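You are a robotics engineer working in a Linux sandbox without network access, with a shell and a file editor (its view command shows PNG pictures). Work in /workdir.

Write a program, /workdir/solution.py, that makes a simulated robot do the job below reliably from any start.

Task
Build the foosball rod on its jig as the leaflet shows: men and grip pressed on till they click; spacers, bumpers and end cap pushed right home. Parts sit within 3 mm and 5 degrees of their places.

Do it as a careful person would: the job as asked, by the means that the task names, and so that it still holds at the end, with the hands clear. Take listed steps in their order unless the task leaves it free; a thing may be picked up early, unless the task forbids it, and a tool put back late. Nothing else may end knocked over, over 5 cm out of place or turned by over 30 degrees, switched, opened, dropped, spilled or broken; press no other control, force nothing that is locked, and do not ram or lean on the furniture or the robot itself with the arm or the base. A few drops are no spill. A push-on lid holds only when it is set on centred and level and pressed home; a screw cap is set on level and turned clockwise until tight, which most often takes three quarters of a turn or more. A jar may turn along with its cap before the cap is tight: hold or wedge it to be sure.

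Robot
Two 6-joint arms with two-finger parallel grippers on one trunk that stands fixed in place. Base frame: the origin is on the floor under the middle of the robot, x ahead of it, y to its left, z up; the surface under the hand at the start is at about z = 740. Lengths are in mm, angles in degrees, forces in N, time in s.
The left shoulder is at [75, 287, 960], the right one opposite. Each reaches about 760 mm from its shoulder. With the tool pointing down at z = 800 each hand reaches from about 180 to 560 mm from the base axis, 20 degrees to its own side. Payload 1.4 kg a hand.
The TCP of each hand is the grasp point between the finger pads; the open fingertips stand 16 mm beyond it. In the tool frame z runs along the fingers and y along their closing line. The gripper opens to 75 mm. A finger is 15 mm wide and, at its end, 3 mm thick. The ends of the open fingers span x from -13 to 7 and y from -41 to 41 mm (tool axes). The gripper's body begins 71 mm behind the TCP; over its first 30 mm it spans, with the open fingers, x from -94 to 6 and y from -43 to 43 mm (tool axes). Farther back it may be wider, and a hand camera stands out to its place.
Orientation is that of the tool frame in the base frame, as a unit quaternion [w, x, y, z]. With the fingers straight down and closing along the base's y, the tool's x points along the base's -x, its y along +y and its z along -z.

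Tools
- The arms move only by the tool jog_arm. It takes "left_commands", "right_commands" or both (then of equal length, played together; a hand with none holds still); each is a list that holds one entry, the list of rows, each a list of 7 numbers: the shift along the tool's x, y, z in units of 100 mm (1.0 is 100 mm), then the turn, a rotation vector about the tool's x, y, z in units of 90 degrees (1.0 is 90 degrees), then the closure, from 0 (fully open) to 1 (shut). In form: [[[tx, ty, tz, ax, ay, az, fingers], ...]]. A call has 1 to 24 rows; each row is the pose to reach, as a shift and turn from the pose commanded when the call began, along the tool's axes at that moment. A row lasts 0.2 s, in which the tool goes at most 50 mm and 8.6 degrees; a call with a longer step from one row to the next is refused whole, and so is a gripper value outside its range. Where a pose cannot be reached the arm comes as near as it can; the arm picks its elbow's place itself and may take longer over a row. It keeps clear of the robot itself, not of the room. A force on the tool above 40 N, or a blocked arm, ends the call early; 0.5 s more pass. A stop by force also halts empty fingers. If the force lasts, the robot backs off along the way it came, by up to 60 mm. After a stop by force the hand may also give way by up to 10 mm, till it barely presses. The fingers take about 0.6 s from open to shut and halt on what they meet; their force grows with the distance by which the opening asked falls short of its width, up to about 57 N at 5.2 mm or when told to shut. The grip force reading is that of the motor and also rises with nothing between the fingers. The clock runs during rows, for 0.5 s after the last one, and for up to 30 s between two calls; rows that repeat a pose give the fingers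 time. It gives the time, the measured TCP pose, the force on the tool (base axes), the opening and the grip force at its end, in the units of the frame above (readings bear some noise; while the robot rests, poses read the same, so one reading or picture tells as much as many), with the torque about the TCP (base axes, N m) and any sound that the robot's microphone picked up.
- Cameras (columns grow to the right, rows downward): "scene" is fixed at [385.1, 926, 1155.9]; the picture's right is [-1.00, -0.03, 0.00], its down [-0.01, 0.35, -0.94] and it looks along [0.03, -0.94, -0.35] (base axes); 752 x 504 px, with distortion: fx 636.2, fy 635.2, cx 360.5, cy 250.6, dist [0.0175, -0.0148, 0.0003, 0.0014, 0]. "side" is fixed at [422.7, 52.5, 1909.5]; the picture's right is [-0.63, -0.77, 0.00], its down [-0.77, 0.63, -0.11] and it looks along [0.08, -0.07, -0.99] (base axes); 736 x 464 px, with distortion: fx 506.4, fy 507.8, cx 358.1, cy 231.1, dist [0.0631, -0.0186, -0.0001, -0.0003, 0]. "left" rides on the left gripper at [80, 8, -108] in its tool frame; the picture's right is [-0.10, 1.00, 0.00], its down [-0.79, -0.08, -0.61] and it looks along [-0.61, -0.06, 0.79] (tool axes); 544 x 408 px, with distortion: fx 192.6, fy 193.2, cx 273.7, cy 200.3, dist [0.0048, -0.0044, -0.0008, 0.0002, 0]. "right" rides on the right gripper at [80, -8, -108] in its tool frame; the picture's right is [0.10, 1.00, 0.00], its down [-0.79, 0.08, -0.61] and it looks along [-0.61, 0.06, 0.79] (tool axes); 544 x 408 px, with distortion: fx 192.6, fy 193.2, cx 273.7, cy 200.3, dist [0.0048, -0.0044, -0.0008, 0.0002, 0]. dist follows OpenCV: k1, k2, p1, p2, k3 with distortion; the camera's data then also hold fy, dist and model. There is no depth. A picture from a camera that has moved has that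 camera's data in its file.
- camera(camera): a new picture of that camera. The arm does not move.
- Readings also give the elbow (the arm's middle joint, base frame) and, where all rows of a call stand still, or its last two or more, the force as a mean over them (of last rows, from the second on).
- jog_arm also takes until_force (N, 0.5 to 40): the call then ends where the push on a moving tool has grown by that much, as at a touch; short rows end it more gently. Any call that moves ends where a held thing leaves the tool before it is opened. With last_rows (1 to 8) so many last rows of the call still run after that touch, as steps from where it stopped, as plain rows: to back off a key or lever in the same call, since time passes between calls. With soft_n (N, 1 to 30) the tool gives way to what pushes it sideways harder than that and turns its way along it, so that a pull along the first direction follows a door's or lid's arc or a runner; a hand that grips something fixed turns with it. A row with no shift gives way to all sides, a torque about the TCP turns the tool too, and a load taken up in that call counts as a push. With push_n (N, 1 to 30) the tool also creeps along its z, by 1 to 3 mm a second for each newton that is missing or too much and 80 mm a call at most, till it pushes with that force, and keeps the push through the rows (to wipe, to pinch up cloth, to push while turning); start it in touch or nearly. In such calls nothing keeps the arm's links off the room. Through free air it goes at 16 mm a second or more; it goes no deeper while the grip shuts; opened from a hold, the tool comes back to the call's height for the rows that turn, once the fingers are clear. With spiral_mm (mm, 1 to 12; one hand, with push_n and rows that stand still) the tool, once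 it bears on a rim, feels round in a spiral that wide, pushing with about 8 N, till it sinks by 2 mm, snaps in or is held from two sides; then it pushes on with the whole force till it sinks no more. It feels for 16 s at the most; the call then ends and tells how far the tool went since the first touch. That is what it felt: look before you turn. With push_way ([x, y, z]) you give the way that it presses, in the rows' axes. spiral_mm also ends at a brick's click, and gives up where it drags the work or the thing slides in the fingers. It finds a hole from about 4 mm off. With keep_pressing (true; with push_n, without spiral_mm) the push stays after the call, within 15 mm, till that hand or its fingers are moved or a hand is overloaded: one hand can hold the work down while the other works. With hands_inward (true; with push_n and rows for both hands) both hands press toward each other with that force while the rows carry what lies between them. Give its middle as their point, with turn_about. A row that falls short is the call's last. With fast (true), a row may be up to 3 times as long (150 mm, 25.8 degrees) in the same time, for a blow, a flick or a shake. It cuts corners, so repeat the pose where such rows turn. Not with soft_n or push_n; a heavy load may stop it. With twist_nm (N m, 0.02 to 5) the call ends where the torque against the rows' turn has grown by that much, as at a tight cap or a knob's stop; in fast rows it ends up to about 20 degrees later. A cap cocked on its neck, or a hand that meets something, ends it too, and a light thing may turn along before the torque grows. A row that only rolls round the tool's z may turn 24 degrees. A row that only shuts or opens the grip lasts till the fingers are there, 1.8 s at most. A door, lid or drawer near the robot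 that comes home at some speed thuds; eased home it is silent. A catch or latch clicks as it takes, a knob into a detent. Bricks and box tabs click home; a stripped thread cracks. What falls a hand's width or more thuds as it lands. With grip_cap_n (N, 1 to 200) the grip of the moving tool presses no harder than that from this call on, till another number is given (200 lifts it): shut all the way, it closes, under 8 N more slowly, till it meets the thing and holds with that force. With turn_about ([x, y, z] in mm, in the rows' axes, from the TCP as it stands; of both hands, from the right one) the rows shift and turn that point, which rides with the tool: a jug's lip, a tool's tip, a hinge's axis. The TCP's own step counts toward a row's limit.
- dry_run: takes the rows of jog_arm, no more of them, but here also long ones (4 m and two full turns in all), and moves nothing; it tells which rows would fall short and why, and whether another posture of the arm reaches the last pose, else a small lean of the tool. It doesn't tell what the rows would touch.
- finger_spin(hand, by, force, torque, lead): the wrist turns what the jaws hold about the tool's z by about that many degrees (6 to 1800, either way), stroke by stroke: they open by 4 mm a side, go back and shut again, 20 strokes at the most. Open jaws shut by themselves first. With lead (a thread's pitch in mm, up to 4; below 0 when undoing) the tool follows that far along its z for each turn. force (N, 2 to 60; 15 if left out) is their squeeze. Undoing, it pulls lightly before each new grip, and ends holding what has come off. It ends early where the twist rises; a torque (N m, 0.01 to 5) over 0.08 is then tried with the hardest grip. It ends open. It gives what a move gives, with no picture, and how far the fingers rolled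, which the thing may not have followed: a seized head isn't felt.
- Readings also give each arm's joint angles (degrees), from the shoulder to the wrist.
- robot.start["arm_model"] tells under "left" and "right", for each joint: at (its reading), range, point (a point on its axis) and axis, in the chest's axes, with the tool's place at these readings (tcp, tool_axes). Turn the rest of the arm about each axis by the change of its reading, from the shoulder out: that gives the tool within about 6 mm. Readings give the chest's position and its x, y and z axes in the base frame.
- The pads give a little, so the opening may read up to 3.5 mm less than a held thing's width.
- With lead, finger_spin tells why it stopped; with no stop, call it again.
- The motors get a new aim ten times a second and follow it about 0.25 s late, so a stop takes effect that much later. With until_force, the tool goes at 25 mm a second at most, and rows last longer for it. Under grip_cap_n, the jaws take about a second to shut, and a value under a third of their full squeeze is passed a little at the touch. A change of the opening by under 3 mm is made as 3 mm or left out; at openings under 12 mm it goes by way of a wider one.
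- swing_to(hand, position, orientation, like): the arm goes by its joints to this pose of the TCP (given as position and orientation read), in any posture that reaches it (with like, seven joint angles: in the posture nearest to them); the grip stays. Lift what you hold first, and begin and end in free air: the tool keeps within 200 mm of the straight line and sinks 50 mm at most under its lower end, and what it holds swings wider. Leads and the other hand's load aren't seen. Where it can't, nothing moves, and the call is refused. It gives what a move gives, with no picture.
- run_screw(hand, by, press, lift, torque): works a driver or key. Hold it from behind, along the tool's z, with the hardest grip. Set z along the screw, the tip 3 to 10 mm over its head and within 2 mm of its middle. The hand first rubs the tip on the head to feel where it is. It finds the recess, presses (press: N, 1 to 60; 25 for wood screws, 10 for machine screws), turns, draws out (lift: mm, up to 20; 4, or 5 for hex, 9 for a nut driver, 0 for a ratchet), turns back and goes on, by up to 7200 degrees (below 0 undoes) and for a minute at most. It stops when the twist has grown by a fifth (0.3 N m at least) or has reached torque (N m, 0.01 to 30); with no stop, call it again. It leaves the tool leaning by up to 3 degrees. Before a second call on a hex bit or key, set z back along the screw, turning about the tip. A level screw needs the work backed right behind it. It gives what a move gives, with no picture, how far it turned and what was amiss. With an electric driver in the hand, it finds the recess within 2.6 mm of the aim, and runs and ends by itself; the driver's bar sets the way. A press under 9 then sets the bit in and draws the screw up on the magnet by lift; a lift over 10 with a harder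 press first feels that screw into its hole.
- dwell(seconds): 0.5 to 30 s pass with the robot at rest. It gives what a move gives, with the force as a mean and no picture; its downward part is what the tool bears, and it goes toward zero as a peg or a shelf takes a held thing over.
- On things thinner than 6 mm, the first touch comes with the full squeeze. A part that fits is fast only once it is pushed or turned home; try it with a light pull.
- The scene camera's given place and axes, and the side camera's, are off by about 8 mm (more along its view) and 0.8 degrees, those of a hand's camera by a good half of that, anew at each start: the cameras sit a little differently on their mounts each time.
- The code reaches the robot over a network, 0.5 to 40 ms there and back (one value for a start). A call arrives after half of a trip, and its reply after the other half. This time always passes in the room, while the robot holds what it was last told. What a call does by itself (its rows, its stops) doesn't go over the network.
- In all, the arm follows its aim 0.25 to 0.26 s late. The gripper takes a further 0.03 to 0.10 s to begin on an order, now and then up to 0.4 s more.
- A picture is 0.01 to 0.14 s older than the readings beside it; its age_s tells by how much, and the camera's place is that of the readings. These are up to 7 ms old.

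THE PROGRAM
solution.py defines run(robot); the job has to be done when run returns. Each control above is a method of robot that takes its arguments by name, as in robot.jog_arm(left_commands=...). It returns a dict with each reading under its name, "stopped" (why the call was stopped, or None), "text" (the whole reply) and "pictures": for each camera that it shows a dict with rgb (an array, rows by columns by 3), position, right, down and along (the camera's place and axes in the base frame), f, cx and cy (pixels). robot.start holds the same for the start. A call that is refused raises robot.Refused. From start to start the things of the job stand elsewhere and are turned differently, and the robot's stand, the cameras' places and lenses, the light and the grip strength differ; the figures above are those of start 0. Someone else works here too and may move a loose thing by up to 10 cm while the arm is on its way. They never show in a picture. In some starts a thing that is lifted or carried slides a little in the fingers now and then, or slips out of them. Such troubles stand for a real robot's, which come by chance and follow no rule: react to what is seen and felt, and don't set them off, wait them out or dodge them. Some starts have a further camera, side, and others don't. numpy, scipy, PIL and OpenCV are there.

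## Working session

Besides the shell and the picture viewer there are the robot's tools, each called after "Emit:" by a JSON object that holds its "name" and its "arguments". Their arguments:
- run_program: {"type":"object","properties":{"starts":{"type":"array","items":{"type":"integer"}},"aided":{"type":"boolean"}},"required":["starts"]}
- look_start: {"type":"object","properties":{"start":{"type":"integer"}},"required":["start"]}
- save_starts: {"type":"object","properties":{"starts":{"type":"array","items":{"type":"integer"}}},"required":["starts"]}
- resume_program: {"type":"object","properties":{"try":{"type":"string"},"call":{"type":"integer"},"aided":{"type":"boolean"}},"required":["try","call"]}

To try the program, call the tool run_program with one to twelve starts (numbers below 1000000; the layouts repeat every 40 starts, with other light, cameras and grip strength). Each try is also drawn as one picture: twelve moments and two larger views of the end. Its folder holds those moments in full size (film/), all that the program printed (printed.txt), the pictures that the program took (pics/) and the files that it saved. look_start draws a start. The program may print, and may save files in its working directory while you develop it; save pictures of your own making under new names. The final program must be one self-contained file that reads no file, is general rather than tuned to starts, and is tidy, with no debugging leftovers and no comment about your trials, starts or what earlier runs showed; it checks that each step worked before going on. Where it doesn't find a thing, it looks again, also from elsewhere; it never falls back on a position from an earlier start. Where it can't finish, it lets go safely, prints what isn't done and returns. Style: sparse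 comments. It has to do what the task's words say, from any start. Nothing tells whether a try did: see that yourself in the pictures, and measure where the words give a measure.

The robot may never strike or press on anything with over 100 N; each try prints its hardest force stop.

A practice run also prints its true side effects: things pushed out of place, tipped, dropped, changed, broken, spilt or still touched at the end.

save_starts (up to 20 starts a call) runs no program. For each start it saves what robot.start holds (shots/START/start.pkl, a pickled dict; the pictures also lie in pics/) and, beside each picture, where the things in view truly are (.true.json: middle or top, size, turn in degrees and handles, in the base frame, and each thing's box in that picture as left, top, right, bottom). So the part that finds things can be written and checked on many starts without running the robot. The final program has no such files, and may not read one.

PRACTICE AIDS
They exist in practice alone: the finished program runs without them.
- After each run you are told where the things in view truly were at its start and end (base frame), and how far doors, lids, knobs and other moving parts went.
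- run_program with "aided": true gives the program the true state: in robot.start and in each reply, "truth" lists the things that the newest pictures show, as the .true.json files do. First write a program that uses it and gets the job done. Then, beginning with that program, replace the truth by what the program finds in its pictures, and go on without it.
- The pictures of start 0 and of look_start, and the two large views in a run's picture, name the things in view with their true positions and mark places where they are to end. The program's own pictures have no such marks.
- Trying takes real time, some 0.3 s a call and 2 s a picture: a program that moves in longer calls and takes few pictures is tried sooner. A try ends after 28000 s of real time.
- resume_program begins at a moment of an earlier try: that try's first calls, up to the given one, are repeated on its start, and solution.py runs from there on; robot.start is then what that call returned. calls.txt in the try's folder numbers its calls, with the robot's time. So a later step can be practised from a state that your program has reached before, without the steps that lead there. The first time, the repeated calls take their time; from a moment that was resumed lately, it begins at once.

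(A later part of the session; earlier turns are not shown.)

```bash
cd /workdir; echo "=== 102"; grep -v "settle\|travel \[" runs/032_start102/log.txt | tail -42 | head -26 | cut -c1-170; for s in 108 124 116; do echo "=== $s"; grep "    rod \|drawn\|Trouble\|rod grasp" runs/032_start$s/log.txt | sed 's/np.float64//g; s/array//g' | cut -c1-150 | head -44; done
```

```text
=== 102
    [pic 128]    look right 0.56 900 [-0.5  0.1  0.3 -0.1  0.   0.1] sd [0.23 0.15 0.23]
    refind 0.55 229 [ 0.2 -0.4  0.1 -0.   0.3 -0. ]
    gripped 29.2 0 [-0.4 -0.2 -1.8 -0.  -0.1  0. ]
    [pic 135]    in hand 0 0.68 189 [ 0.8 -0.1  0.1  0.1  0.3 -0. ] 0.68 0.68 0.68 0.68 0.68
    look right 0.52 900 [ 0.9 -0.6  0.8  0.   0.  -0.1] sd [0.23 0.15 0.23]
    [pic 137]    in hand 0 0.69 190 [ 0.  -0.   1.2  0.5 -0.2  0. ] 0.69 0.69 0.70 0.69 0.69
    look right 0.52 900 [ 0.4 -1.6 -0.5 -0.1  0.4 -0.3] sd [0.13 0.11 0.15]
    [pic 143]    in hand 0 0.70 190 [ 0.  -0.1  1.2  0.7 -0.2 -0.1] 0.70 0.70 0.70
    look right 0.50 900 [ 0.3 -0.2  0.7  0.   0.  -0. ] sd [0.12 0.11 0.13]
    over [-0.5 -0.4 -1.2 -0.3  0.1 -0.2]
    [pic 145]    in hand 0 0.69 189 [ 0.1 -0.1  1.1  0.6 -0.2  0.2] 0.69 0.68 0.69
    look right 0.51 900 [-0.4  0.5 -0.6 -0.   0.1  0.1] sd [0.11 0.1  0.13]
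    down [ 0.9 -0.7 -0.   0.   0.7 -0.3] [-1.1 -0.1  0.8]
    [pic 149]    look right 0.51 900 [-0.6  1.2  0.1 -0.   0.1  0.1] sd [0.19 0.15 0.18]
    refind 0.69 253 [ 0.2 -0.5 -0.2 -0.7  0.1 -0.1]
    left at [ 0.2 -0.5 -0.2 -0.7  0.1 -0.1]
== checkpoint 149 t=233.1 cpu=36
restage striped at [   1. -372.   -1.] right grasp 71 cost 4.1
    [pic 151]    look right 0.54 899 [ 0.8 -1.1  1.1 -0.2  0.2 -0.2] sd [0.24 0.12 0.18]
    refind 0.62 240 [ 1.5 -1.1 -0.8  0.8 -0.1  0. ]
    [pic 153]    look right 0.45 740 [-0.7 -0.7  0.3  0.   0.1 -0.1] sd [0.31 0.08 0.23]
    refind 0.58 248 [ 2.2 -0.7 -0.2  0.  -0.   0.1]
    gripped 29.4 0 [ 0.2  0.3 -0.6  0.2 -0.6  0.4]
    [pic 160]    in hand 2 0.65 378 [ 0.8 -0.3  1.7 -0.1  9.4 -1. ] 0.53 0.53 0.65 0.63 0.63
    look right 0.52 715 [-0.4  0.8  0.5  0.   0.1  0. ] sd [0.28 0.1  0.2 ]
Trouble with the rod: there is no place to put the striped shell.
=== 108
Trouble with the plain shells: the plain shell isn't where it was expected.
rod grasp left [(330.0), (15.0), (0.0), (1.0), (1.1080040315223607)]
rod grasp right [(180.0), (15.0), (0.0), (1.0), (0.7422090475354076)]
    rod 0.52 431 [ 0.9 -0.   0.1 -0.1 -0.   0. ] pins 0.5 -12.0 0.76 at [ 84.9   0.5 -17.3  -0.1  -0.    0. ]
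    rod 0.51 432 [-0.  -0.  -0.2 -0.1  0.  -0.1] pins 0.0 -12.0 0.77 at [ 84.9   0.5 -17.5  -0.2   0.   -0. ]
    rod 0.46 380 [ 0.6 -0.  -2.8 -0.2 -0.  -0.3] pins -0.5 -9.0 0.77 at [ 1.6  0.9 30.3  0.  -0.1 -0.2]
    rod 0.43 360 [-0.9  0.  -0.4  0.1 -0.  -0.1] pins 0.0 -3.0 0.78 at [-0.9  1.2 11.7  0.5  0.   0.4]
    rod 0.44 357 [-1.   0.  -0.4  0.1 -0.  -0.1] pins 0.0 -3.0 0.77 at [ 0.7 -1.2  9.3 -0.   0.2  0.2]
    drawn 4.1 [(([ 0.3,  5. , -1. ]), ([ 0.11, -2.2 , -0.4 ])), (([-1. ,  3.1,  0.7]), ([ 0.01, -2.1 , -0.7 ]))]
    drawn -3.3 [(([-0.5, -2.7, -0.1]), ([-0.21,  1.9 ,  0.6 ])), (([-0.9, -3.9,  0.3]), ([-0.42,  2.3 ,  0.2 ]))]
    rod 0.50 923 [ 0.4 -0.   1.5 -0.4 -0.  -0.3] pins -0.5 -9.0 0.71 at [ 0.4 -0.5  2.  -0.4 -0.  -0.3]
Trouble with the rod: the rod isn't down in its place.
rod grasp left [(330.0), (0.0), (0.0), (1.0), (0.89775225828833)]
rod grasp right [(180.0), (5.0), (0.0), (1.0), (0.5328289255469818)]
    rod 0.50 426 [-0.6 -0.   0.5 -0.2  0.   0.4] pins 0.5 -9.0 0.43 at [-0.2 -0.   2.5 -0.6 -0.   0. ]
    rod 0.47 405 [-0.1  0.  -0.2 -0.1  0.  -0. ] pins -0.5 -9.0 0.33 at [-0.3  0.   2.3 -0.7 -0.   0. ]
    rod 0.47 357 [-0.7  0.  -0.7 -0.1 -0.  -0.1] pins -1.0 -6.0 0.21 at [ 0.3  2.1 33.3  0.   0.1  0. ]
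    rod 0.47 367 [-0.7 -0.  -0.2 -0.   0.  -0.1] pins -0.5 -6.0 0.20 at [ 1.1  0.9 11.4  0.2  0.1  0.2]
    rod 0.47 369 [-0.7 -0.  -0.2 -0.   0.  -0.1] pins -0.5 -6.0 0.20 at [ 0.3 -0.3  8.8  0.1  0.1  0.1]
    drawn 5.4 [(([-0.6,  6.2, -3.5]), ([ 0.61, -1.4 , -0.6 ])), (([-1.4,  4.6,  3.5]), ([-1.29, -0.81,  0.21]))]
    drawn -1.6 [(([-1.4, -0.9, -3.3]), ([-0.43,  3.4 , -0.1 ])), (([-1.6, -2.3,  2.8]), ([-1.71,  2.49,  1.41]))]
    rod 0.51 897 [ 0.3 -0.   1.4 -0.6  0.  -0.4] pins -0.5 -9.0 0.68 at [ 0.3 -0.5  1.9 -0.6  0.  -0.4]
Trouble with the rod: the rod isn't down in its place.
rod grasp left [(330.0), (0.0), (0.0), (1.0), (0.8996901622471044)]
rod grasp right [(180.0), (5.0), (0.0), (1.0), (0.5316880452956496)]
    rod 0.48 425 [-0.5  0.   0.5 -0.1  0.   0.5] pins 0.5 -6.0 0.42 at [-0.2  0.   2.4 -0.7 -0.   0.1]
    rod 0.45 408 [-0.1  0.  -0.3 -0.1  0.  -0. ] pins -0.5 -9.0 0.34 at [-0.3  0.   2.1 -0.8 -0.   0. ]
    rod 0.49 361 [-0.7  0.  -0.9 -0.   0.  -0.2] pins -1.0 -9.0 0.26 at [ 0.4  0.6 32.6 -0.1 -0.2  0.1]
    rod 0.46 359 [-0.8  0.  -0.1 -0.   0.  -0.2] pins -1.0 -6.0 0.28 at [ 1.1  0.3 11.2  0.1 -0.   0.1]
    rod 0.47 364 [-0.7 -0.  -0.2 -0.   0.  -0.2] pins -1.0 -6.0 0.27 at [ 0.7  0.2 10.1  0.1 -0.   0.1]
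    drawn 4.2 [(([-0.7,  5. , -3. ]), ([ 0.3, -0.3, -0.1])), (([-1.6,  3.4,  4.1]), ([ 0.34, -2.5 ,  2.4 ]))]
    drawn -1.8 [(([-1.1, -1.2, -2.6]), ([ 1.17,  3.01, -0.61])), (([-1.6, -2.4,  3.7]), ([0.31, 2.01, 3.6 ]))]
    rod 0.49 897 [ 0.1 -0.   1.4 -0.4  0.  -0.2] pins -0.5 -9.0 0.69 at [ 0.1 -0.5  1.9 -0.4  0.  -0.2]
Trouble with the rod: the rod isn't down in its place.
rod grasp left [(330.0), (0.0), (0.0), (1.0), (0.8981386834055605)]
rod grasp right [(180.0), (5.0), (0.0), (1.0), (0.5310709993276711)]
    rod 0.51 428 [-0.4  0.   0.5 -0.1  0.   0.3] pins 0.5 -9.0 0.48 at [-0.3  0.   2.3 -0.5 -0.   0.1]
    rod 0.47 422 [-0.1  0.  -0.2 -0.1  0.  -0.1] pins 0.0 -6.0 0.36 at [-0.3  0.   2.1 -0.6 -0.   0.1]
    rod 0.49 360 [-0.5  0.  -1.7 -0.3 -0.  -0.2] pins -0.5 -6.0 0.26 at [-0.5  1.4 31.9 -0.3 -0.   0. ]
    rod 0.47 356 [-0.6  0.  -0.1 -0.   0.  -0.2] pins -0.5 -6.0 0.26 at [ 0.7  1.1 12.   0.4 -0.1  0.3]
    rod 0.45 373 [-0.6  0.  -0.1  0.  -0.  -0.2] pins -0.5 -6.0 0.26 at [ 0.  -0.1  9.5  0.2 -0.1  0.2]
    drawn 3.7 [(([ 0. ,  4.4, -1.6]), ([ 0.92, -2.19,  0.69])), (([-1.9,  2.9,  3.6]), ([-2.78, -2.22,  0.53]))]
    drawn -2.2 [(([-0.2, -1.8, -1.3]), ([0.28, 2.8 , 0.09])), (([-1.5, -2.6,  3.4]), ([0.2, 1.5, 1.5]))]
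    rod 0.47 894 [ 0.4 -0.   1.2 -0.4 -0.  -0.3] pins -0.5 -12.0 0.68 at [ 0.4 -0.5  1.7 -0.4 -0.  -0.3]
=== 124
Trouble with the plain shells: the plain shell isn't where it was expected.
rod grasp left [(330.0), (15.0), (0.0), (1.0), (1.1697748311054887)]
rod grasp right [(180.0), (15.0), (0.0), (1.0), (0.6916191775654253)]
    rod 0.47 427 [ 0.6 -0.   0.2 -0.3 -0.  -0.1] pins 0.5 -12.0 0.69 at [ 84.6   0.5 -17.2  -0.3  -0.   -0.1]
    rod 0.41 414 [ 0.1 -0.  -0.1 -0.1  0.  -0.1] pins 0.5 -12.0 0.70 at [ 84.7   1.  -17.3  -0.4   0.   -0.1]
    rod 0.45 375 [ 2.2 -0.  -3.5 -0.4 -0.  -0.1] pins -2.0 -6.0 0.71 at [ 2.  -0.2 29.7 -0.2 -0.2 -0.2]
    rod 0.40 364 [ 0.2 -0.   0.   0.  -0.   0.1] pins -0.5 0.0 0.53 at [-1.9  0.6 14.8  0.4  0.2  0.2]
    rod 0.41 357 [ 0.2 -0.   0.1  0.   0.   0.1] pins -1.0 3.0 0.54 at [-0.  -1.2  9.3  0.  -0.2  0. ]
    drawn 4.1 [(([ 0.4,  5.3, -1.4]), ([-0.4, -2.4, -0.8])), (([0. , 3. , 1.9]), ([-0.9, -2.8,  1.1]))]
    drawn -3.1 [(([-0. , -1.8, -0.8]), ([0.4, 2.4, 0.5])), (([-0.1, -4.5,  1.5]), ([-0.6,  1.9,  2.1]))]
    rod 0.50 921 [ 0.7 -0.   1.1 -0.5 -0.  -0.4] pins -0.5 -12.0 0.70 at [ 0.7 -0.5  1.6 -0.5 -0.  -0.4]
Trouble with the rod: the rod isn't down in its place.
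rod grasp left [(330.0), (0.0), (0.0), (1.0), (0.958471835207744)]
rod grasp right [(180.0), (0.0), (0.0), (1.0), (0.4719282062202712)]
    rod 0.44 415 [ 0.  -0.  -0.4 -0.4  0.   0.3] pins -0.5 -9.0 0.40 at [ 0.7 -1.   1.2 -0.9 -0.  -0. ]
    rod 0.42 397 [-0.2  0.  -0.2 -0.1 -0.  -0. ] pins 0.0 -9.0 0.30 at [ 0.4 -1.   1.  -1.  -0.  -0.1]
    rod 0.46 351 [-0.2  0.  -1.8 -0.  -0.  -0. ] pins 13.5 75.0 0.22 at [ 1.4  2.1 31.3  0.3 -0.3 -0. ]
    rod 0.44 350 [-0.2  0.  -0.3 -0.  -0.  -0. ] pins 33.0 72.0 0.24 at [-0.5  0.2 10.7  0.2  0.2  0.1]
    drawn 4.7 [(([-0.5,  5.4, -5.5]), ([ 0.9, -0.8, -1.4])), (([0.7, 4. , 3.4]), ([-1.2, -2.6,  0.5]))]
    drawn -2.9 [(([-1.2, -1.9, -5.3]), ([ 0.7,  2. , -2.3])), (([ 0.4, -3.8,  2.7]), ([-2. ,  1.3,  0.5]))]
    rod 0.48 876 [-0.1 -0.   1.3 -0.6  0.  -0.4] pins -0.5 -12.0 0.68 at [-0.1 -0.5  1.8 -0.6  0.  -0.4]
Trouble with the rod: the rod isn't down in its place.
rod grasp left [(330.0), (0.0), (0.0), (1.0), (0.955970188382409)]
rod grasp right [(180.0), (0.0), (0.0), (1.0), (0.46899217911371)]
    rod 0.46 401 [ 0.3 -0.  -0.2 -0.5  0.   0.4] pins -1.0 -9.0 0.39 at [ 0.1 -1.5  1.7 -1.  -0.  -0. ]
    rod 0.43 383 [ 0.1  0.  -0.1 -0.1  0.  -0. ] pins 0.0 -6.0 0.31 at [ 0.3 -1.5  1.5 -1.1 -0.  -0. ]
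    rod 0.46 350 [ 0.5 -0.  -1.4  0.1 -0.   0. ] pins 13.5 87.0 0.33 at [ 0.1  2.  30.5  0.4 -0.2 -0.1]
    rod 0.43 361 [ 0.5  0.  -0.3  0.  -0.  -0. ] pins 9.5 -9.0 0.21 at [-0.1 -0.8 10.  -0.1 -0.  -0.1]
    drawn 3.4 [(([ 0.3,  4.3, -4.5]), ([ 1.5, -1.9,  0.4])), (([0.3, 2.6, 4.5]), ([-0.2, -1.5,  0.9]))]
    drawn -2.5 [(([-1.3, -1.6, -4.7]), ([-0.9,  1.5, -1. ])), (([ 0.9, -3.3,  4.1]), ([0.2, 2.1, 1.5]))]
    rod 0.47 902 [ 0.2 -0.   0.9 -0.5  0.  -0.3] pins 0.5 -12.0 0.73 at [ 0.2  0.5  1.4 -0.5  0.  -0.3]
Trouble with the rod: the rod isn't down in its place.
rod grasp left [(330.0), (0.0), (0.0), (1.0), (0.9556862638348147)]
rod grasp right [(180.0), (0.0), (0.0), (1.0), (0.46752713316890193)]
    rod 0.46 396 [ 0.   0.  -0.3 -0.4  0.   0.4] pins -0.5 -9.0 0.38 at [ 0.3  0.5  1.1 -0.9 -0.   0. ]
    rod 0.43 382 [-0.  -0.  -0.1 -0.2 -0.  -0.1] pins -1.0 -9.0 0.31 at [ 0.2  0.5  1.  -1.1 -0.  -0. ]
    rod 0.46 352 [ 0.7  0.  -1.8 -0.1 -0.   0. ] pins 13.5 84.0 0.29 at [ 0.6  2.4 31.   0.2 -0.4 -0.2]
    rod 0.43 350 [ 0.6  0.  -0.3 -0.  -0.   0. ] pins 33.0 72.0 0.22 at [-0.2  0.3 11.2  0.1 -0.  -0.1]
    drawn 3.9 [(([ 0.2,  4.4, -4.7]), ([ 2.5, -0.8, -1.8])), (([1. , 3.4, 4.3]), ([-0.2, -2.5,  0.3]))]
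    drawn -2.2 [(([-0.7, -1.5, -4.8]), ([ 2.3 ,  2.81, -2.5 ])), (([ 0.5, -2.9,  3.4]), ([-2.2 ,  3.4 ,  0.71]))]
    rod 0.48 862 [-0.4 -0.   1.9 -0.5 -0.  -0.3] pins -0.5 -6.0 0.66 at [-0.4 -0.5  2.4 -0.5 -0.  -0.3]
Trouble with the rod: the rod isn't down in its place.
rod grasp left [(330.0), (0.0), (0.0), (1.0), (0.954964376112486)]
rod grasp right [(180.0), (0.0), (0.0), (1.0), (0.4657956529556939)]
=== 116
rod grasp left [(330.0), (40.0), (0.0), (1.0), (1.5414934836070393)]
rod grasp right [(180.0), (35.0), (-15.0), (1.0), (1.3941868915499969)]
    rod 0.43 353 [ 1.   0.   0.5 -0.1 -0.  -0. ] pins 0.5 -12.0 0.69 at [ 85.    0.5 -16.9  -0.1  -0.   -0. ]
    rod 0.29 412 [-1.  -0.  -0.9 -0.  -0.  -0. ] pins -0.5 -3.0 0.69 at [ 84.    0.  -17.8  -0.1  -0.   -0. ]
    rod 0.32 339 [ 0.5 -0.  -0.1  0.1 -0.   0.1] pins 0.0 -3.0 0.69 at [ 1.1  0.1 32.7  0.4 -0.4  0.2]
    rod 0.35 334 [ 0.5 -0.   0.1  0.  -0.   0. ] pins 0.0 0.0 0.69 at [ 0.1 -0.5  9.3  0.1 -0.2  0. ]
    drawn 5.1 [(([-0.1,  5.8, -1.1]), ([-0.1, -1.2,  0.2])), (([-0.1,  4.3, -0.1]), ([-1.39, -2.3 , -0.81]))]
    drawn -3.7 [(([-0.6, -2.9, -0.7]), ([-1.51,  2.  , -0.3 ])), (([ 0.4, -4.5,  0. ]), ([-0.2,  1.4, -0.9]))]
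    rod 0.42 810 [ 2.6  0.  -0.2 -0.2 -0.  -0.2] pins -1.0 -21.0 0.71 at [ 2.6 -1.   0.3 -0.2 -0.  -0.2]
Trouble with the rod: the rod isn't down in its place.
rod grasp left [(180.0), (30.0), (0.0), (1.0), (1.2338121602489847)]
rod grasp right [(180.0), (20.0), (0.0), (1.0), (0.8743851369924447)]
    rod 0.48 469 [-0.3 -0.  -1.5 -0.3 -0.  -0.1] pins 0.5 -15.0 0.56 at [ 2.3 -0.5 -1.2 -0.5 -0.  -0.4]
    rod 0.39 451 [ 0.2  0.  -0.   0.  -0.  -0.1] pins 0.0 -15.0 0.49 at [ 2.5 -0.5 -1.2 -0.5 -0.  -0.5]
    rod 0.37 355 [ 1.8 -0.  -2.2 -0.4 -0.  -0.4] pins 0.0 -9.0 0.44 at [ 3.   0.4 31.4 -0.3 -0.4 -1. ]
    rod 0.35 350 [ 0.7  0.  -0.4 -0.  -0.   0. ] pins 0.0 -12.0 0.39 at [-1.2 -0.  12.2  0.3 -0.3  0.3]
    rod 0.33 351 [ 0.4  0.  -0.4 -0.  -0.   0.1] pins 0.5 -15.0 0.42 at [-0.8  0.2  9.5  0.  -0.8  0.4]
    rod 0.33 345 [ 0.5  0.  -0.4 -0.   0.   0.1] pins 0.5 -15.0 0.44 at [-0.1 -0.3  8.8 -0.  -1.1  0.3]
    drawn 5.7 [(([ 3. ,  6.4, -0.6]), ([ 0.31, -1.7 , -0.4 ])), (([0.4, 5. , 0. ]), ([ 1.51, -1.69, -0.9 ]))]
    drawn -2.9 [(([ 1.8, -2. , -1.9]), ([-0.01,  2.8 , -1.09])), (([ 0.5, -3.8, -0.1]), ([ 2.19,  2.61, -1.49]))]
    rod 0.39 804 [ 2.8  0.  -0.8 -0.  -0.  -0. ] pins -1.5 -24.0 0.64 at [ 2.8 -1.5 -0.3 -0.  -0.  -0. ]
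    rod 0.41 1458 [-0.3  0.6 -1.  -0.   0.4  0.2] pins 13.5 -18.0 0.22 at [-0.3  0.6 -0.5 -0.   0.4  0.2]
```

```bash
cd /workdir; echo "=== 105"; grep -n "tube \[" runs/032_start105/log.txt | head -14 | cut -c1-140;  awk '/^restage spacer|^spacer at \[-1.*-[34]/{f=1} f' runs/032_start105/log.txt | grep -v "look \|travel \[\|threaded" | cut -c1-150 | head -70; echo "=== 103"; grep -B9 "^Trouble" runs/032_start103/log.txt | grep -v "look " | cut -c1-150
```

```text
=== 105
30:   tube [-128. -396.   44.] grip [-120. -395.   32.] [ 0.    1.   -0.01] area 2005 fit 0.51 270
31:   tube [-188.  364.   44.] spacer [-185.  365.   31.] [ 0.01  1.   -0.01] area 208 fit 0.59 300
32:   tube [-148. -408.   12.] spacer [-156. -414.    9.] [ 0.06 -0.05 -1.  ] area 207 fit 0.62 227
35:   tube [-188.  420.   44.] cap [-185.  418.   33.] [ 0.15 -0.18 -0.97] area 329 fit 0.41 99
36:   tube [-188.  420.   44.] bumper [-185.  420.   30.] [0.02 1.   0.  ] area 377 fit 0.67 209
39:   tube [-188. -420.   26.] cap [-185. -419.   28.] [ 0.1  -0.1  -0.99] area 442 fit 0.41 107
40:   tube [-188. -420.   26.] bumper [-184. -420.   29.] [0.01 1.   0.01] area 519 fit 0.53 238
43:   tube [-120.  396.   26.] cap [-121.  395.   27.] [ 0.31 -0.01 -0.95] area 558 fit 0.60 100
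44:   tube [-120.  396.   26.] bumper [-122.  395.   30.] [ 0.92 -0.01  0.4 ] area 581 fit 0.63 276
59:   tube [-124. -356.   44.] grip [-119. -395.   27.] [-0.01  1.    0.07] area 2149 fit 0.34 372
60:   tube [-188.  364.   44.] spacer [-185.  365.   30.] [ 0. -1. -0.] area 277 fit 0.57 311
61:   tube [-156. -404.   12.] spacer [-156. -413.    9.] [-0.05  0.01  1.  ] area 343 fit 0.64 306
64:   tube [-184.  420.   26.] cap [-185.  422.   26.] [ 0.09  0.08 -0.99] area 500 fit 0.39 126
65:   tube [-184.  420.   26.] bumper [-185.  420.   30.] [ 0.    1.   -0.01] area 583 fit 0.68 274
spacer at [-156. -413.    8.] [-0.  0.  1.] right grasp 439 cost 1.1
    refind 0.00 3 [0. 0. 0. 0. 0. 0.]
Trouble with the right spacer: the spacer isn't where it was expected.
== checkpoint 430 t=605.9 cpu=56
   tube [-168. -412.   12.] spacer [-157. -413.   13.] [-0.25 -0.31  0.92] area 210 fit 0.60 248
   tube [-148. -412.   12.] spacer [-157. -413.    9.] [ 0.01  0.   -1.  ] area 323 fit 0.64 283
missing []
spacer at [-157. -413.    8.] [ 0.  0. -1.] right grasp 401 cost 1.1
    refind 0.63 28 [ 0.2  0.4  0.1  0.6  0.1 -0.7]
    refind 0.57 28 [ 0.4 -0.   0.1  0.8  0.2 -0.3]
    settle 2 [[6.2, -0.9, -50.1]]
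Trouble with the right spacer: the hand doesn't get where it should.
== checkpoint 467 t=661.9 cpu=61
    rod 0.51 1472 [-0.2 -0.5 -0.5 -0.1  0.   0.1] pins 13.0 -39.0 0.25 at [-0.2 -0.5  0.  -0.1  0.   0.1]
missing []
spacer at [-156. -413.    8.] [-0.  0. -1.] right grasp 401 cost 1.1
    refind 0.64 26 [-0.2  0.  -0.1  0.9 -2.6 -2.7]
    refind 0.59 26 [ 0.2  0.1  0.   0.   0.1 -0.5]
    settle 2 [[7.1, -0.7, -40.0]]
Trouble with the right spacer: the hand doesn't get where it should.
== checkpoint 499 t=711.8 cpu=64
    rod 0.51 1461 [-0.2 -0.6 -0.4 -0.  -0.   0.1] pins 13.0 -36.0 0.28 at [-0.2 -0.6  0.1 -0.  -0.   0.1]
missing []
spacer at [-156. -413.    8.] [-0.  0. -1.] right grasp 400 cost 1.1
    refind 0.00 8 [0. 0. 0. 0. 0. 0.]
Trouble with the right spacer: the spacer isn't where it was expected.
== checkpoint 527 t=760.1 cpu=67
    rod 0.50 1475 [-0.3 -0.6 -0.5 -0.1  0.2  0.1] pins 13.0 -36.0 0.29 at [-0.3 -0.6  0.  -0.1  0.2  0.1]
   tube [-164. -420.   12.] spacer [-157. -413.    8.] [-0.07  0.01  1.  ] area 235 fit 0.67 220
   tube [-156. -404.   12.] spacer [-157. -413.    9.] [-0.01 -0.04  1.  ] area 331 fit 0.67 296
missing []
spacer at [-157. -413.    8.] [-0. -0.  1.] right grasp 454 cost 1.1
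    refind 0.00 0 [0. 0. 0. 0. 0. 0.]
Trouble with the right spacer: the spacer isn't where it was expected.
== checkpoint 565 t=825.6 cpu=72
    rod 0.50 1481 [-0.3 -0.5 -0.4 -0.1  0.1  0.1] pins 13.0 -36.0 0.30 at [-0.3 -0.5  0.1 -0.1  0.1  0.1]
   tube [-168. -412.   12.] spacer [-157. -413.    8.] [-0.07  0.02  1.  ] area 208 fit 0.68 224
   tube [-156. -404.   12.] spacer [-157. -413.    8.] [-0.04 -0.03  1.  ] area 321 fit 0.67 294
missing []
spacer at [-157. -413.    8.] [-0. -0.  1.] right grasp 437 cost 1.1
    refind 0.67 34 [ 0.9  0.5  0.1 -0.4  1.4 -1.4]
    refind 0.00 3 [0. 0. 0. 0. 0. 0.]
Trouble with the right spacer: the spacer isn't where it was expected.
== checkpoint 605 t=892.9 cpu=77
    rod 0.51 1478 [-0.4 -0.5 -0.5 -0.1  0.1  0.1] pins 13.0 -36.0 0.30 at [-0.4 -0.5 -0.  -0.1  0.1  0.1]
   tube [-168. -416.   12.] spacer [-157. -413.    8.] [-0.06  0.02  1.  ] area 204 fit 0.67 225
   tube [-148. -412.   12.] spacer [-157. -413.    9.] [-0.   -0.03  1.  ] area 314 fit 0.68 304
missing []
spacer at [-157. -413.    8.] [-0. -0.  1.] right grasp 453 cost 1.1
    refind 0.69 26 [ 0.6  0.2  0.1  2.5  1.8 -1.6]
    refind 0.00 4 [0. 0. 0. 0. 0. 0.]
Trouble with the right spacer: the spacer isn't where it was expected.
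== checkpoint 654 t=977.2 cpu=83
Not done: the right spacer, the left bumper, the right bumper, the left end cap, the right grip, the last check
== end 654 t=977.2 cpu=83
=== 103
== checkpoint 291 t=441.5 cpu=41
striped at [-153. -172.] 8 left grasp 6 -> 3
    travel [-0.2 36.3  8.9  3.2  3.1  0.3]
    refind 0.66 310 [ 0.8 -1.  -1.3 -0.  -0.6 -0.3]
    refind 0.66 304 [ 0.7  0.  -0.5  0.  -0.3  0.2]
    settle 2 [[16.2, -33.6, -45.1]]
Trouble with the striped shells: the hand doesn't get where it should.
--
missing []
striped at [-151. -173.] 8 left grasp 5 -> 3
    travel [ 0.  -1.4  1.   0.1  0.2  0. ]
    refind 0.70 225 [-0.4  0.4 -0.4 -0.5 -0.4 -0.3]
    refind 0.71 240 [ 0.3  0.1 -0.2 -0.1 -0.2 -0.1]
    settle 2 [[13.8, 3.8, -37.5]]
Trouble with the striped shells: the hand doesn't get where it should.
--
missing []
striped at [-151. -173.] 8 left grasp 8 -> 3
    travel [  7.6 112.1  22.1  10.8  12.4   3.3]
    refind 0.64 377 [ 0.7 -1.2  0.  -0.3  0.4  0.7]
    refind 0.64 377 [ 0.1 -0.  -0.  -0.1  0.   0. ]
    settle 2 [[12.8, -110.4, -55.1]]
Trouble with the striped shells: the hand doesn't get where it should.
```

```bash
cd /workdir; ls; wc -l src/*.py; cp -r src src_bak_032; cat src/d_arm.py
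```

```text
build.py
crop.py
dev
mont.py
pics
runs
shots
solution.py
src
src_bak_023
src_bak_023b
src_bak_026
src_bak_027
src_old1
start0
v
   154 src/a_base.py
   297 src/b_vision.py
    95 src/c_shapes.py
   224 src/d_arm.py
   188 src/e_plan.py
   348 src/f_find.py
   271 src/g_job.py
   623 src/h_steps.py
  2200 total


# ---------------------------------------------------------------- one arm

# Base shift and tilt, joint offsets, joint sag, tool error, and the error that is left at this posture.
ARM_ERRORS = np.r_[25, 25, 15, 0.7, 0.7, 1.5, 1, 1, 1, 3, 3, 3, 0, 0.2, 0.3, 0.6, 0.3, 0.3,
                   1.2, 1.2, 1.2, 0.5, 0.5, 0.5, 0.9, 0.9, 0.9, 0.15, 0.15, 0.15]
STIFFNESS = np.array([80, 80, 80, 10, 10, 10])  # N m a radian
LAG = np.array([0.1, 0.38, 0.06, 0.06, 0.2, 0.1])  # degrees that friction holds each joint back


def between(A, B, count):
    """Poses on the straight way from A to B, without A."""
    return nudged(A, np.outer(np.arange(1, count + 1) / count, gap(B, A)))


class Arm:
    """Moves a hand in the jig's frame, through a model of its readings' errors that pictures keep up to date."""

    def __init__(self, robot, name):
        self.robot, self.name, self.s = robot, name, SIDE[name]
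        self.base, self.errors, self.cov = np.eye(4), np.zeros(30), np.diag(ARM_ERRORS ** 2)
        self.read(robot.start)
        self.aim, self.seen_at = self.reading, self.q
        self.opening, self.span, self.load = self.width, 0.0, 0.0
        self.held = self.taken = self.in_hand = None
        self.stay()
        self.told_mount = inv(self.reading) @ View(robot.start["pictures"][name]).pose
        self.mount, self.mount_cov = self.told_mount, spread(4, 0.45)

    def read(self, reply):
        w, *xyz = reply[self.name + "_orientation"]
        self.reading = pose(reply[self.name + "_position"], Rotation.from_quat([*xyz, w]).as_matrix())
        self.width = reply[self.name + "_gripper_width"]
        self.force = self.base[:3, :3] @ reply.get(self.name + "_mean force", reply[self.name + "_ft_force"])

    @property
    def q(self):
        return joints(self.reading, self.s)[0]

    @property
    def tool(self):
        return self.model(self.q, self.errors)

    @property
    def outward(self):
        """The level direction from the shoulder to the hand."""
        return unit((place(self.goal) - carry(self.base, [60, 300 * self.s, 960])) * [1, 1, 0])

    def sag(self, q):
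        """The lever of the hand's weight about each joint."""
        frames = links(q, self.s)
        levers = carry(frames[-1], [-40, 0, -90])[..., None, :] - np.stack([place(F) for F in frames[:6]], -2)
        return (np.cross(EZ, levers) * joint_axes(frames, self.s)).sum(-1) / 150

    def ends(self, x):
        return self.base @ twist(x[..., :6], np.array([60, 300 * self.s, 960])), twist(x[..., 18:24], ORIGIN)

    def model(self, q, x):
        base, tip = self.ends(x)
        return nudged(base @ links(q + x[..., 6:12] + x[..., 12:18] * self.sag(q), self.s)[-1] @ tip, x[..., 24:])

    def solve(self, M):
        """The joint readings at which the tool is truly at M, and the reach to spare."""
        base, tip = self.ends(self.errors)
        q, spare = joints(inv(base) @ nudged(M, -self.errors[24:]) @ inv(tip), self.s)
        q = q - self.errors[6:12]
        return q - self.errors[12:18] * self.sag(q), spare

    def strain(self, M):
        """A cost that grows near the arm's limits and is infinite beyond them."""
        q, spare = self.solve(M)
        room = np.minimum(q - LIMITS[:, 0], LIMITS[:, 1] - q).min(-1)
        return np.where((room > 0) & (spare > 6), 8 / (spare + 1e-3) + 1 / (room + 1), np.inf)

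    # -------- sight

    def view(self):
        view = View(self.robot.camera(camera=self.name)["pictures"][self.name])
        self.reading = view.pose @ inv(self.told_mount)
        return view

    def find_fingers(self, view, width):
        view.pose, bodies = self.mount, hand_bodies(np.eye(4), width)
        fit = Fit([view], bodies[:2], ORIGIN, self.mount_cov, bodies[2:])
        if fit.score > 0.35:
            self.mount, self.mount_cov = inv(fit.move) @ self.mount, fit.cov + spread(0.3, 0.05)

    def pose_view(self, view, q, width):
        tool = self.model(q, self.errors)
        view.pose, view.hand = tool @ self.mount, hand_bodies(tool, width)
        return tool

    def locate(self, view, q, width, landmarks, others):
        """Corrects the model by how the landmarks lie in a picture taken at the joint readings q."""
        keep = np.r_[np.ones(24), np.full(6, 0.9 * np.exp(-norm(q - self.seen_at) / 25))]
        self.errors, self.seen_at = self.errors * keep, q
        self.cov = self.cov * np.outer(keep, keep) + np.diag(ARM_ERRORS ** 2 * (1 - keep ** 2))
        tool = self.pose_view(view, q, width)
        H = gap(tool, self.model(q, self.errors + np.eye(30) * 0.01)).T / 0.01
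        S = H @ self.cov @ H.T
        fit = Fit([view], landmarks, place(tool), S * 1.5, riders=others)
        if fit.score > 0.3:
            gain = self.cov @ H.T @ np.linalg.inv(S)
            for _ in range(3):
                self.errors = self.errors + gain @ gap(self.model(q, self.errors), inv(fit.move) @ tool)
            self.cov = self.cov - gain @ (S - fit.cov / 1.5) @ gain.T
            self.pose_view(view, q, width)
        return fit

    # -------- motion

    def give(self, q, force):
        """How far beyond q the soft joints have to be sent for the tool to press with that force."""
        frames = links(q, self.s)
        point = place(self.in_hand) if self.held and self.held.kind != "rod" else ORIGIN
        levers = carry(frames[-1], point)[..., None, :] - np.stack([place(F) for F in frames[:6]], -2)
        force = np.asarray(force, float) @ self.base[:3, :3]
        return np.degrees((np.cross(levers, force[..., None, :]) * joint_axes(frames, self.s)).sum(-1) / 1000 / STIFFNESS)

    def strength(self, M, way):
        """The force that way with which the tool can press at M before the arm counts as blocked."""
        return 16.3 / np.abs(self.give(self.solve(M)[0], way)).max(-1)

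    def orders(self, poses, force=ORIGIN):
        """The joint angles to ask for on the way through the poses."""
        q = np.clip(self.solve(np.array(poses))[0], *(LIMITS + [-1, 1]).T)
        leads = []
        for step in np.diff(np.r_[[self.asked], q], axis=0):
            self.heading = np.clip(self.heading + step / 0.15, -1, 1)
            leads.append(self.heading * LAG)
        self.goal, self.asked = poses[-1], q[-1]
        return q + leads + self.give(q, force + EZ * self.load) + self.trim

    def inch(self, shifts, point=ORIGIN):
        """Changes of the joint angles that shift a point of the tool a little without the shoulder, which sticks most."""
        tip, q = pose(point), self.q
        J = gap(self.model(q + np.eye(6) * 0.01, self.errors) @ tip, self.tool @ tip).T * [[100], [100], [100], [120], [120], [120]]
        return shifts @ np.linalg.solve(J.T @ J + np.diag([0.1, 900, 0.1, 0.1, 0.1, 0.1]), J[:3].T).T

    def way(self, M, step=12):
        """Poses on the straight way from where the hand was last sent to M."""
        d = gap(M, self.goal)
        return [*between(self.goal, M, int(max(norm(d[:3]) / step, norm(d[3:]) / 6)) + 1), M]

    def follow(self, poses, force=ORIGIN, wobble=0, **options):
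        return play({self: self.orders(poses, force) + wobble}, **options)

    def slide(self, M, step=12, force=ORIGIN):
        return self.follow(self.way(M, step), force)

    def grip(self, opening, force=200):
        return grip([self], opening, force)

    def shut(self, force):
        """Shuts the jaws, waits till they rest and notes the span of what they hold."""
        for _ in range(5):
            self.span = self.width
            self.grip(0, force)
            if abs(self.width - self.span) < 0.5:
                break

    def stay(self):
        """Takes the place where the hand is as the one where it should be."""
        self.goal, self.asked, self.heading, self.trim = self.tool, self.q, np.zeros(6), np.zeros(6)


def play(tracks, **options):
    """Plays joint angles, as many for each arm, as rows. Returns the last reply."""
    arms = list(tracks)
    rows, last = [], np.array([arm.aim for arm in arms])
    for aims in np.stack([links(np.array(tracks[arm]), arm.s)[-1] for arm in arms], 1):
        step = gap(aims, last)
        count = int(max(norm(step[:, :3], axis=1).max() / 47, norm(step[:, 3:], axis=1).max() / 8.3)) + 1
        rows += [nudged(last, step * (k + 1) / count) for k in range(count)]
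        last = aims
    for i in range(0, len(rows), 24):
        commands = {}
        for k, arm in enumerate(arms):
            steps = inv(arm.aim) @ np.array(rows[i:i + 24])[:, k]
            closure = np.full(len(steps), np.clip(1 - arm.opening / 75, 0, 1))
            commands[arm.name + "_commands"] = [np.c_[place(steps) / 100, rotvec(steps) / 90, closure].tolist()]
        reply = arms[0].robot.jog_arm(**commands, **options)
        for arm, aim in zip(arms, rows[i:i + 24][-1]):
            arm.read(reply)
            arm.aim = aim
            if reply["stopped"]:
                arm.aim = arm.reading
                arm.stay()
        if reply["stopped"]:
            print("  STOP", reply["stopped"][:150])  #D
            break
    return reply


def grip(arms, opening, force=200):
    for arm in arms:
        arm.opening = opening
    return play({arm: [joints(arm.aim, arm.s)[0]] for arm in arms}, grip_cap_n=force)


def move(goals, step=12, force=ORIGIN):
    """Takes the hands straight to their goals, in step with each other."""
    count = max(len(arm.way(M, step)) for arm, M in goals.items()) - 1
    return play({arm: arm.orders([*between(arm.goal, M, count), M], force) for arm, M in goals.items()})


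def settle(goals, within, tries=4, point=ORIGIN):
    """Edges the hands on till that point of each is within so many mm, along each axis, of where its goal has it."""
    if max(norm(gap(M, arm.goal) * [1, 1, 1, 3, 3, 3]) for arm, M in goals.items()) > 5:
        move(goals, 6)
    for arm, M in goals.items():
        q = arm.solve(M)[0]
        arm.goal, arm.asked, arm.trim = M, q, arm.trim + arm.asked - q
    for k in range(tries + 1):
        misses = np.array([carry(M, point) - carry(arm.tool, point) for arm, M in goals.items()])
        if k == tries or norm(misses / within, axis=1).max() < 1:
            break
        for arm, miss in zip(goals, misses):
            arm.trim = np.clip(arm.trim + arm.inch(np.clip(miss, -5, 5) * (0.8 if k == 0 else 0.6), point), -5, 5)
        play({arm: arm.orders([M]) for arm, M in goals.items()})
    print("    settle", k, misses.round(1).tolist())  #D
    if np.abs(misses).max() > 14:
        raise Trouble("the hand doesn't get where it should")
```

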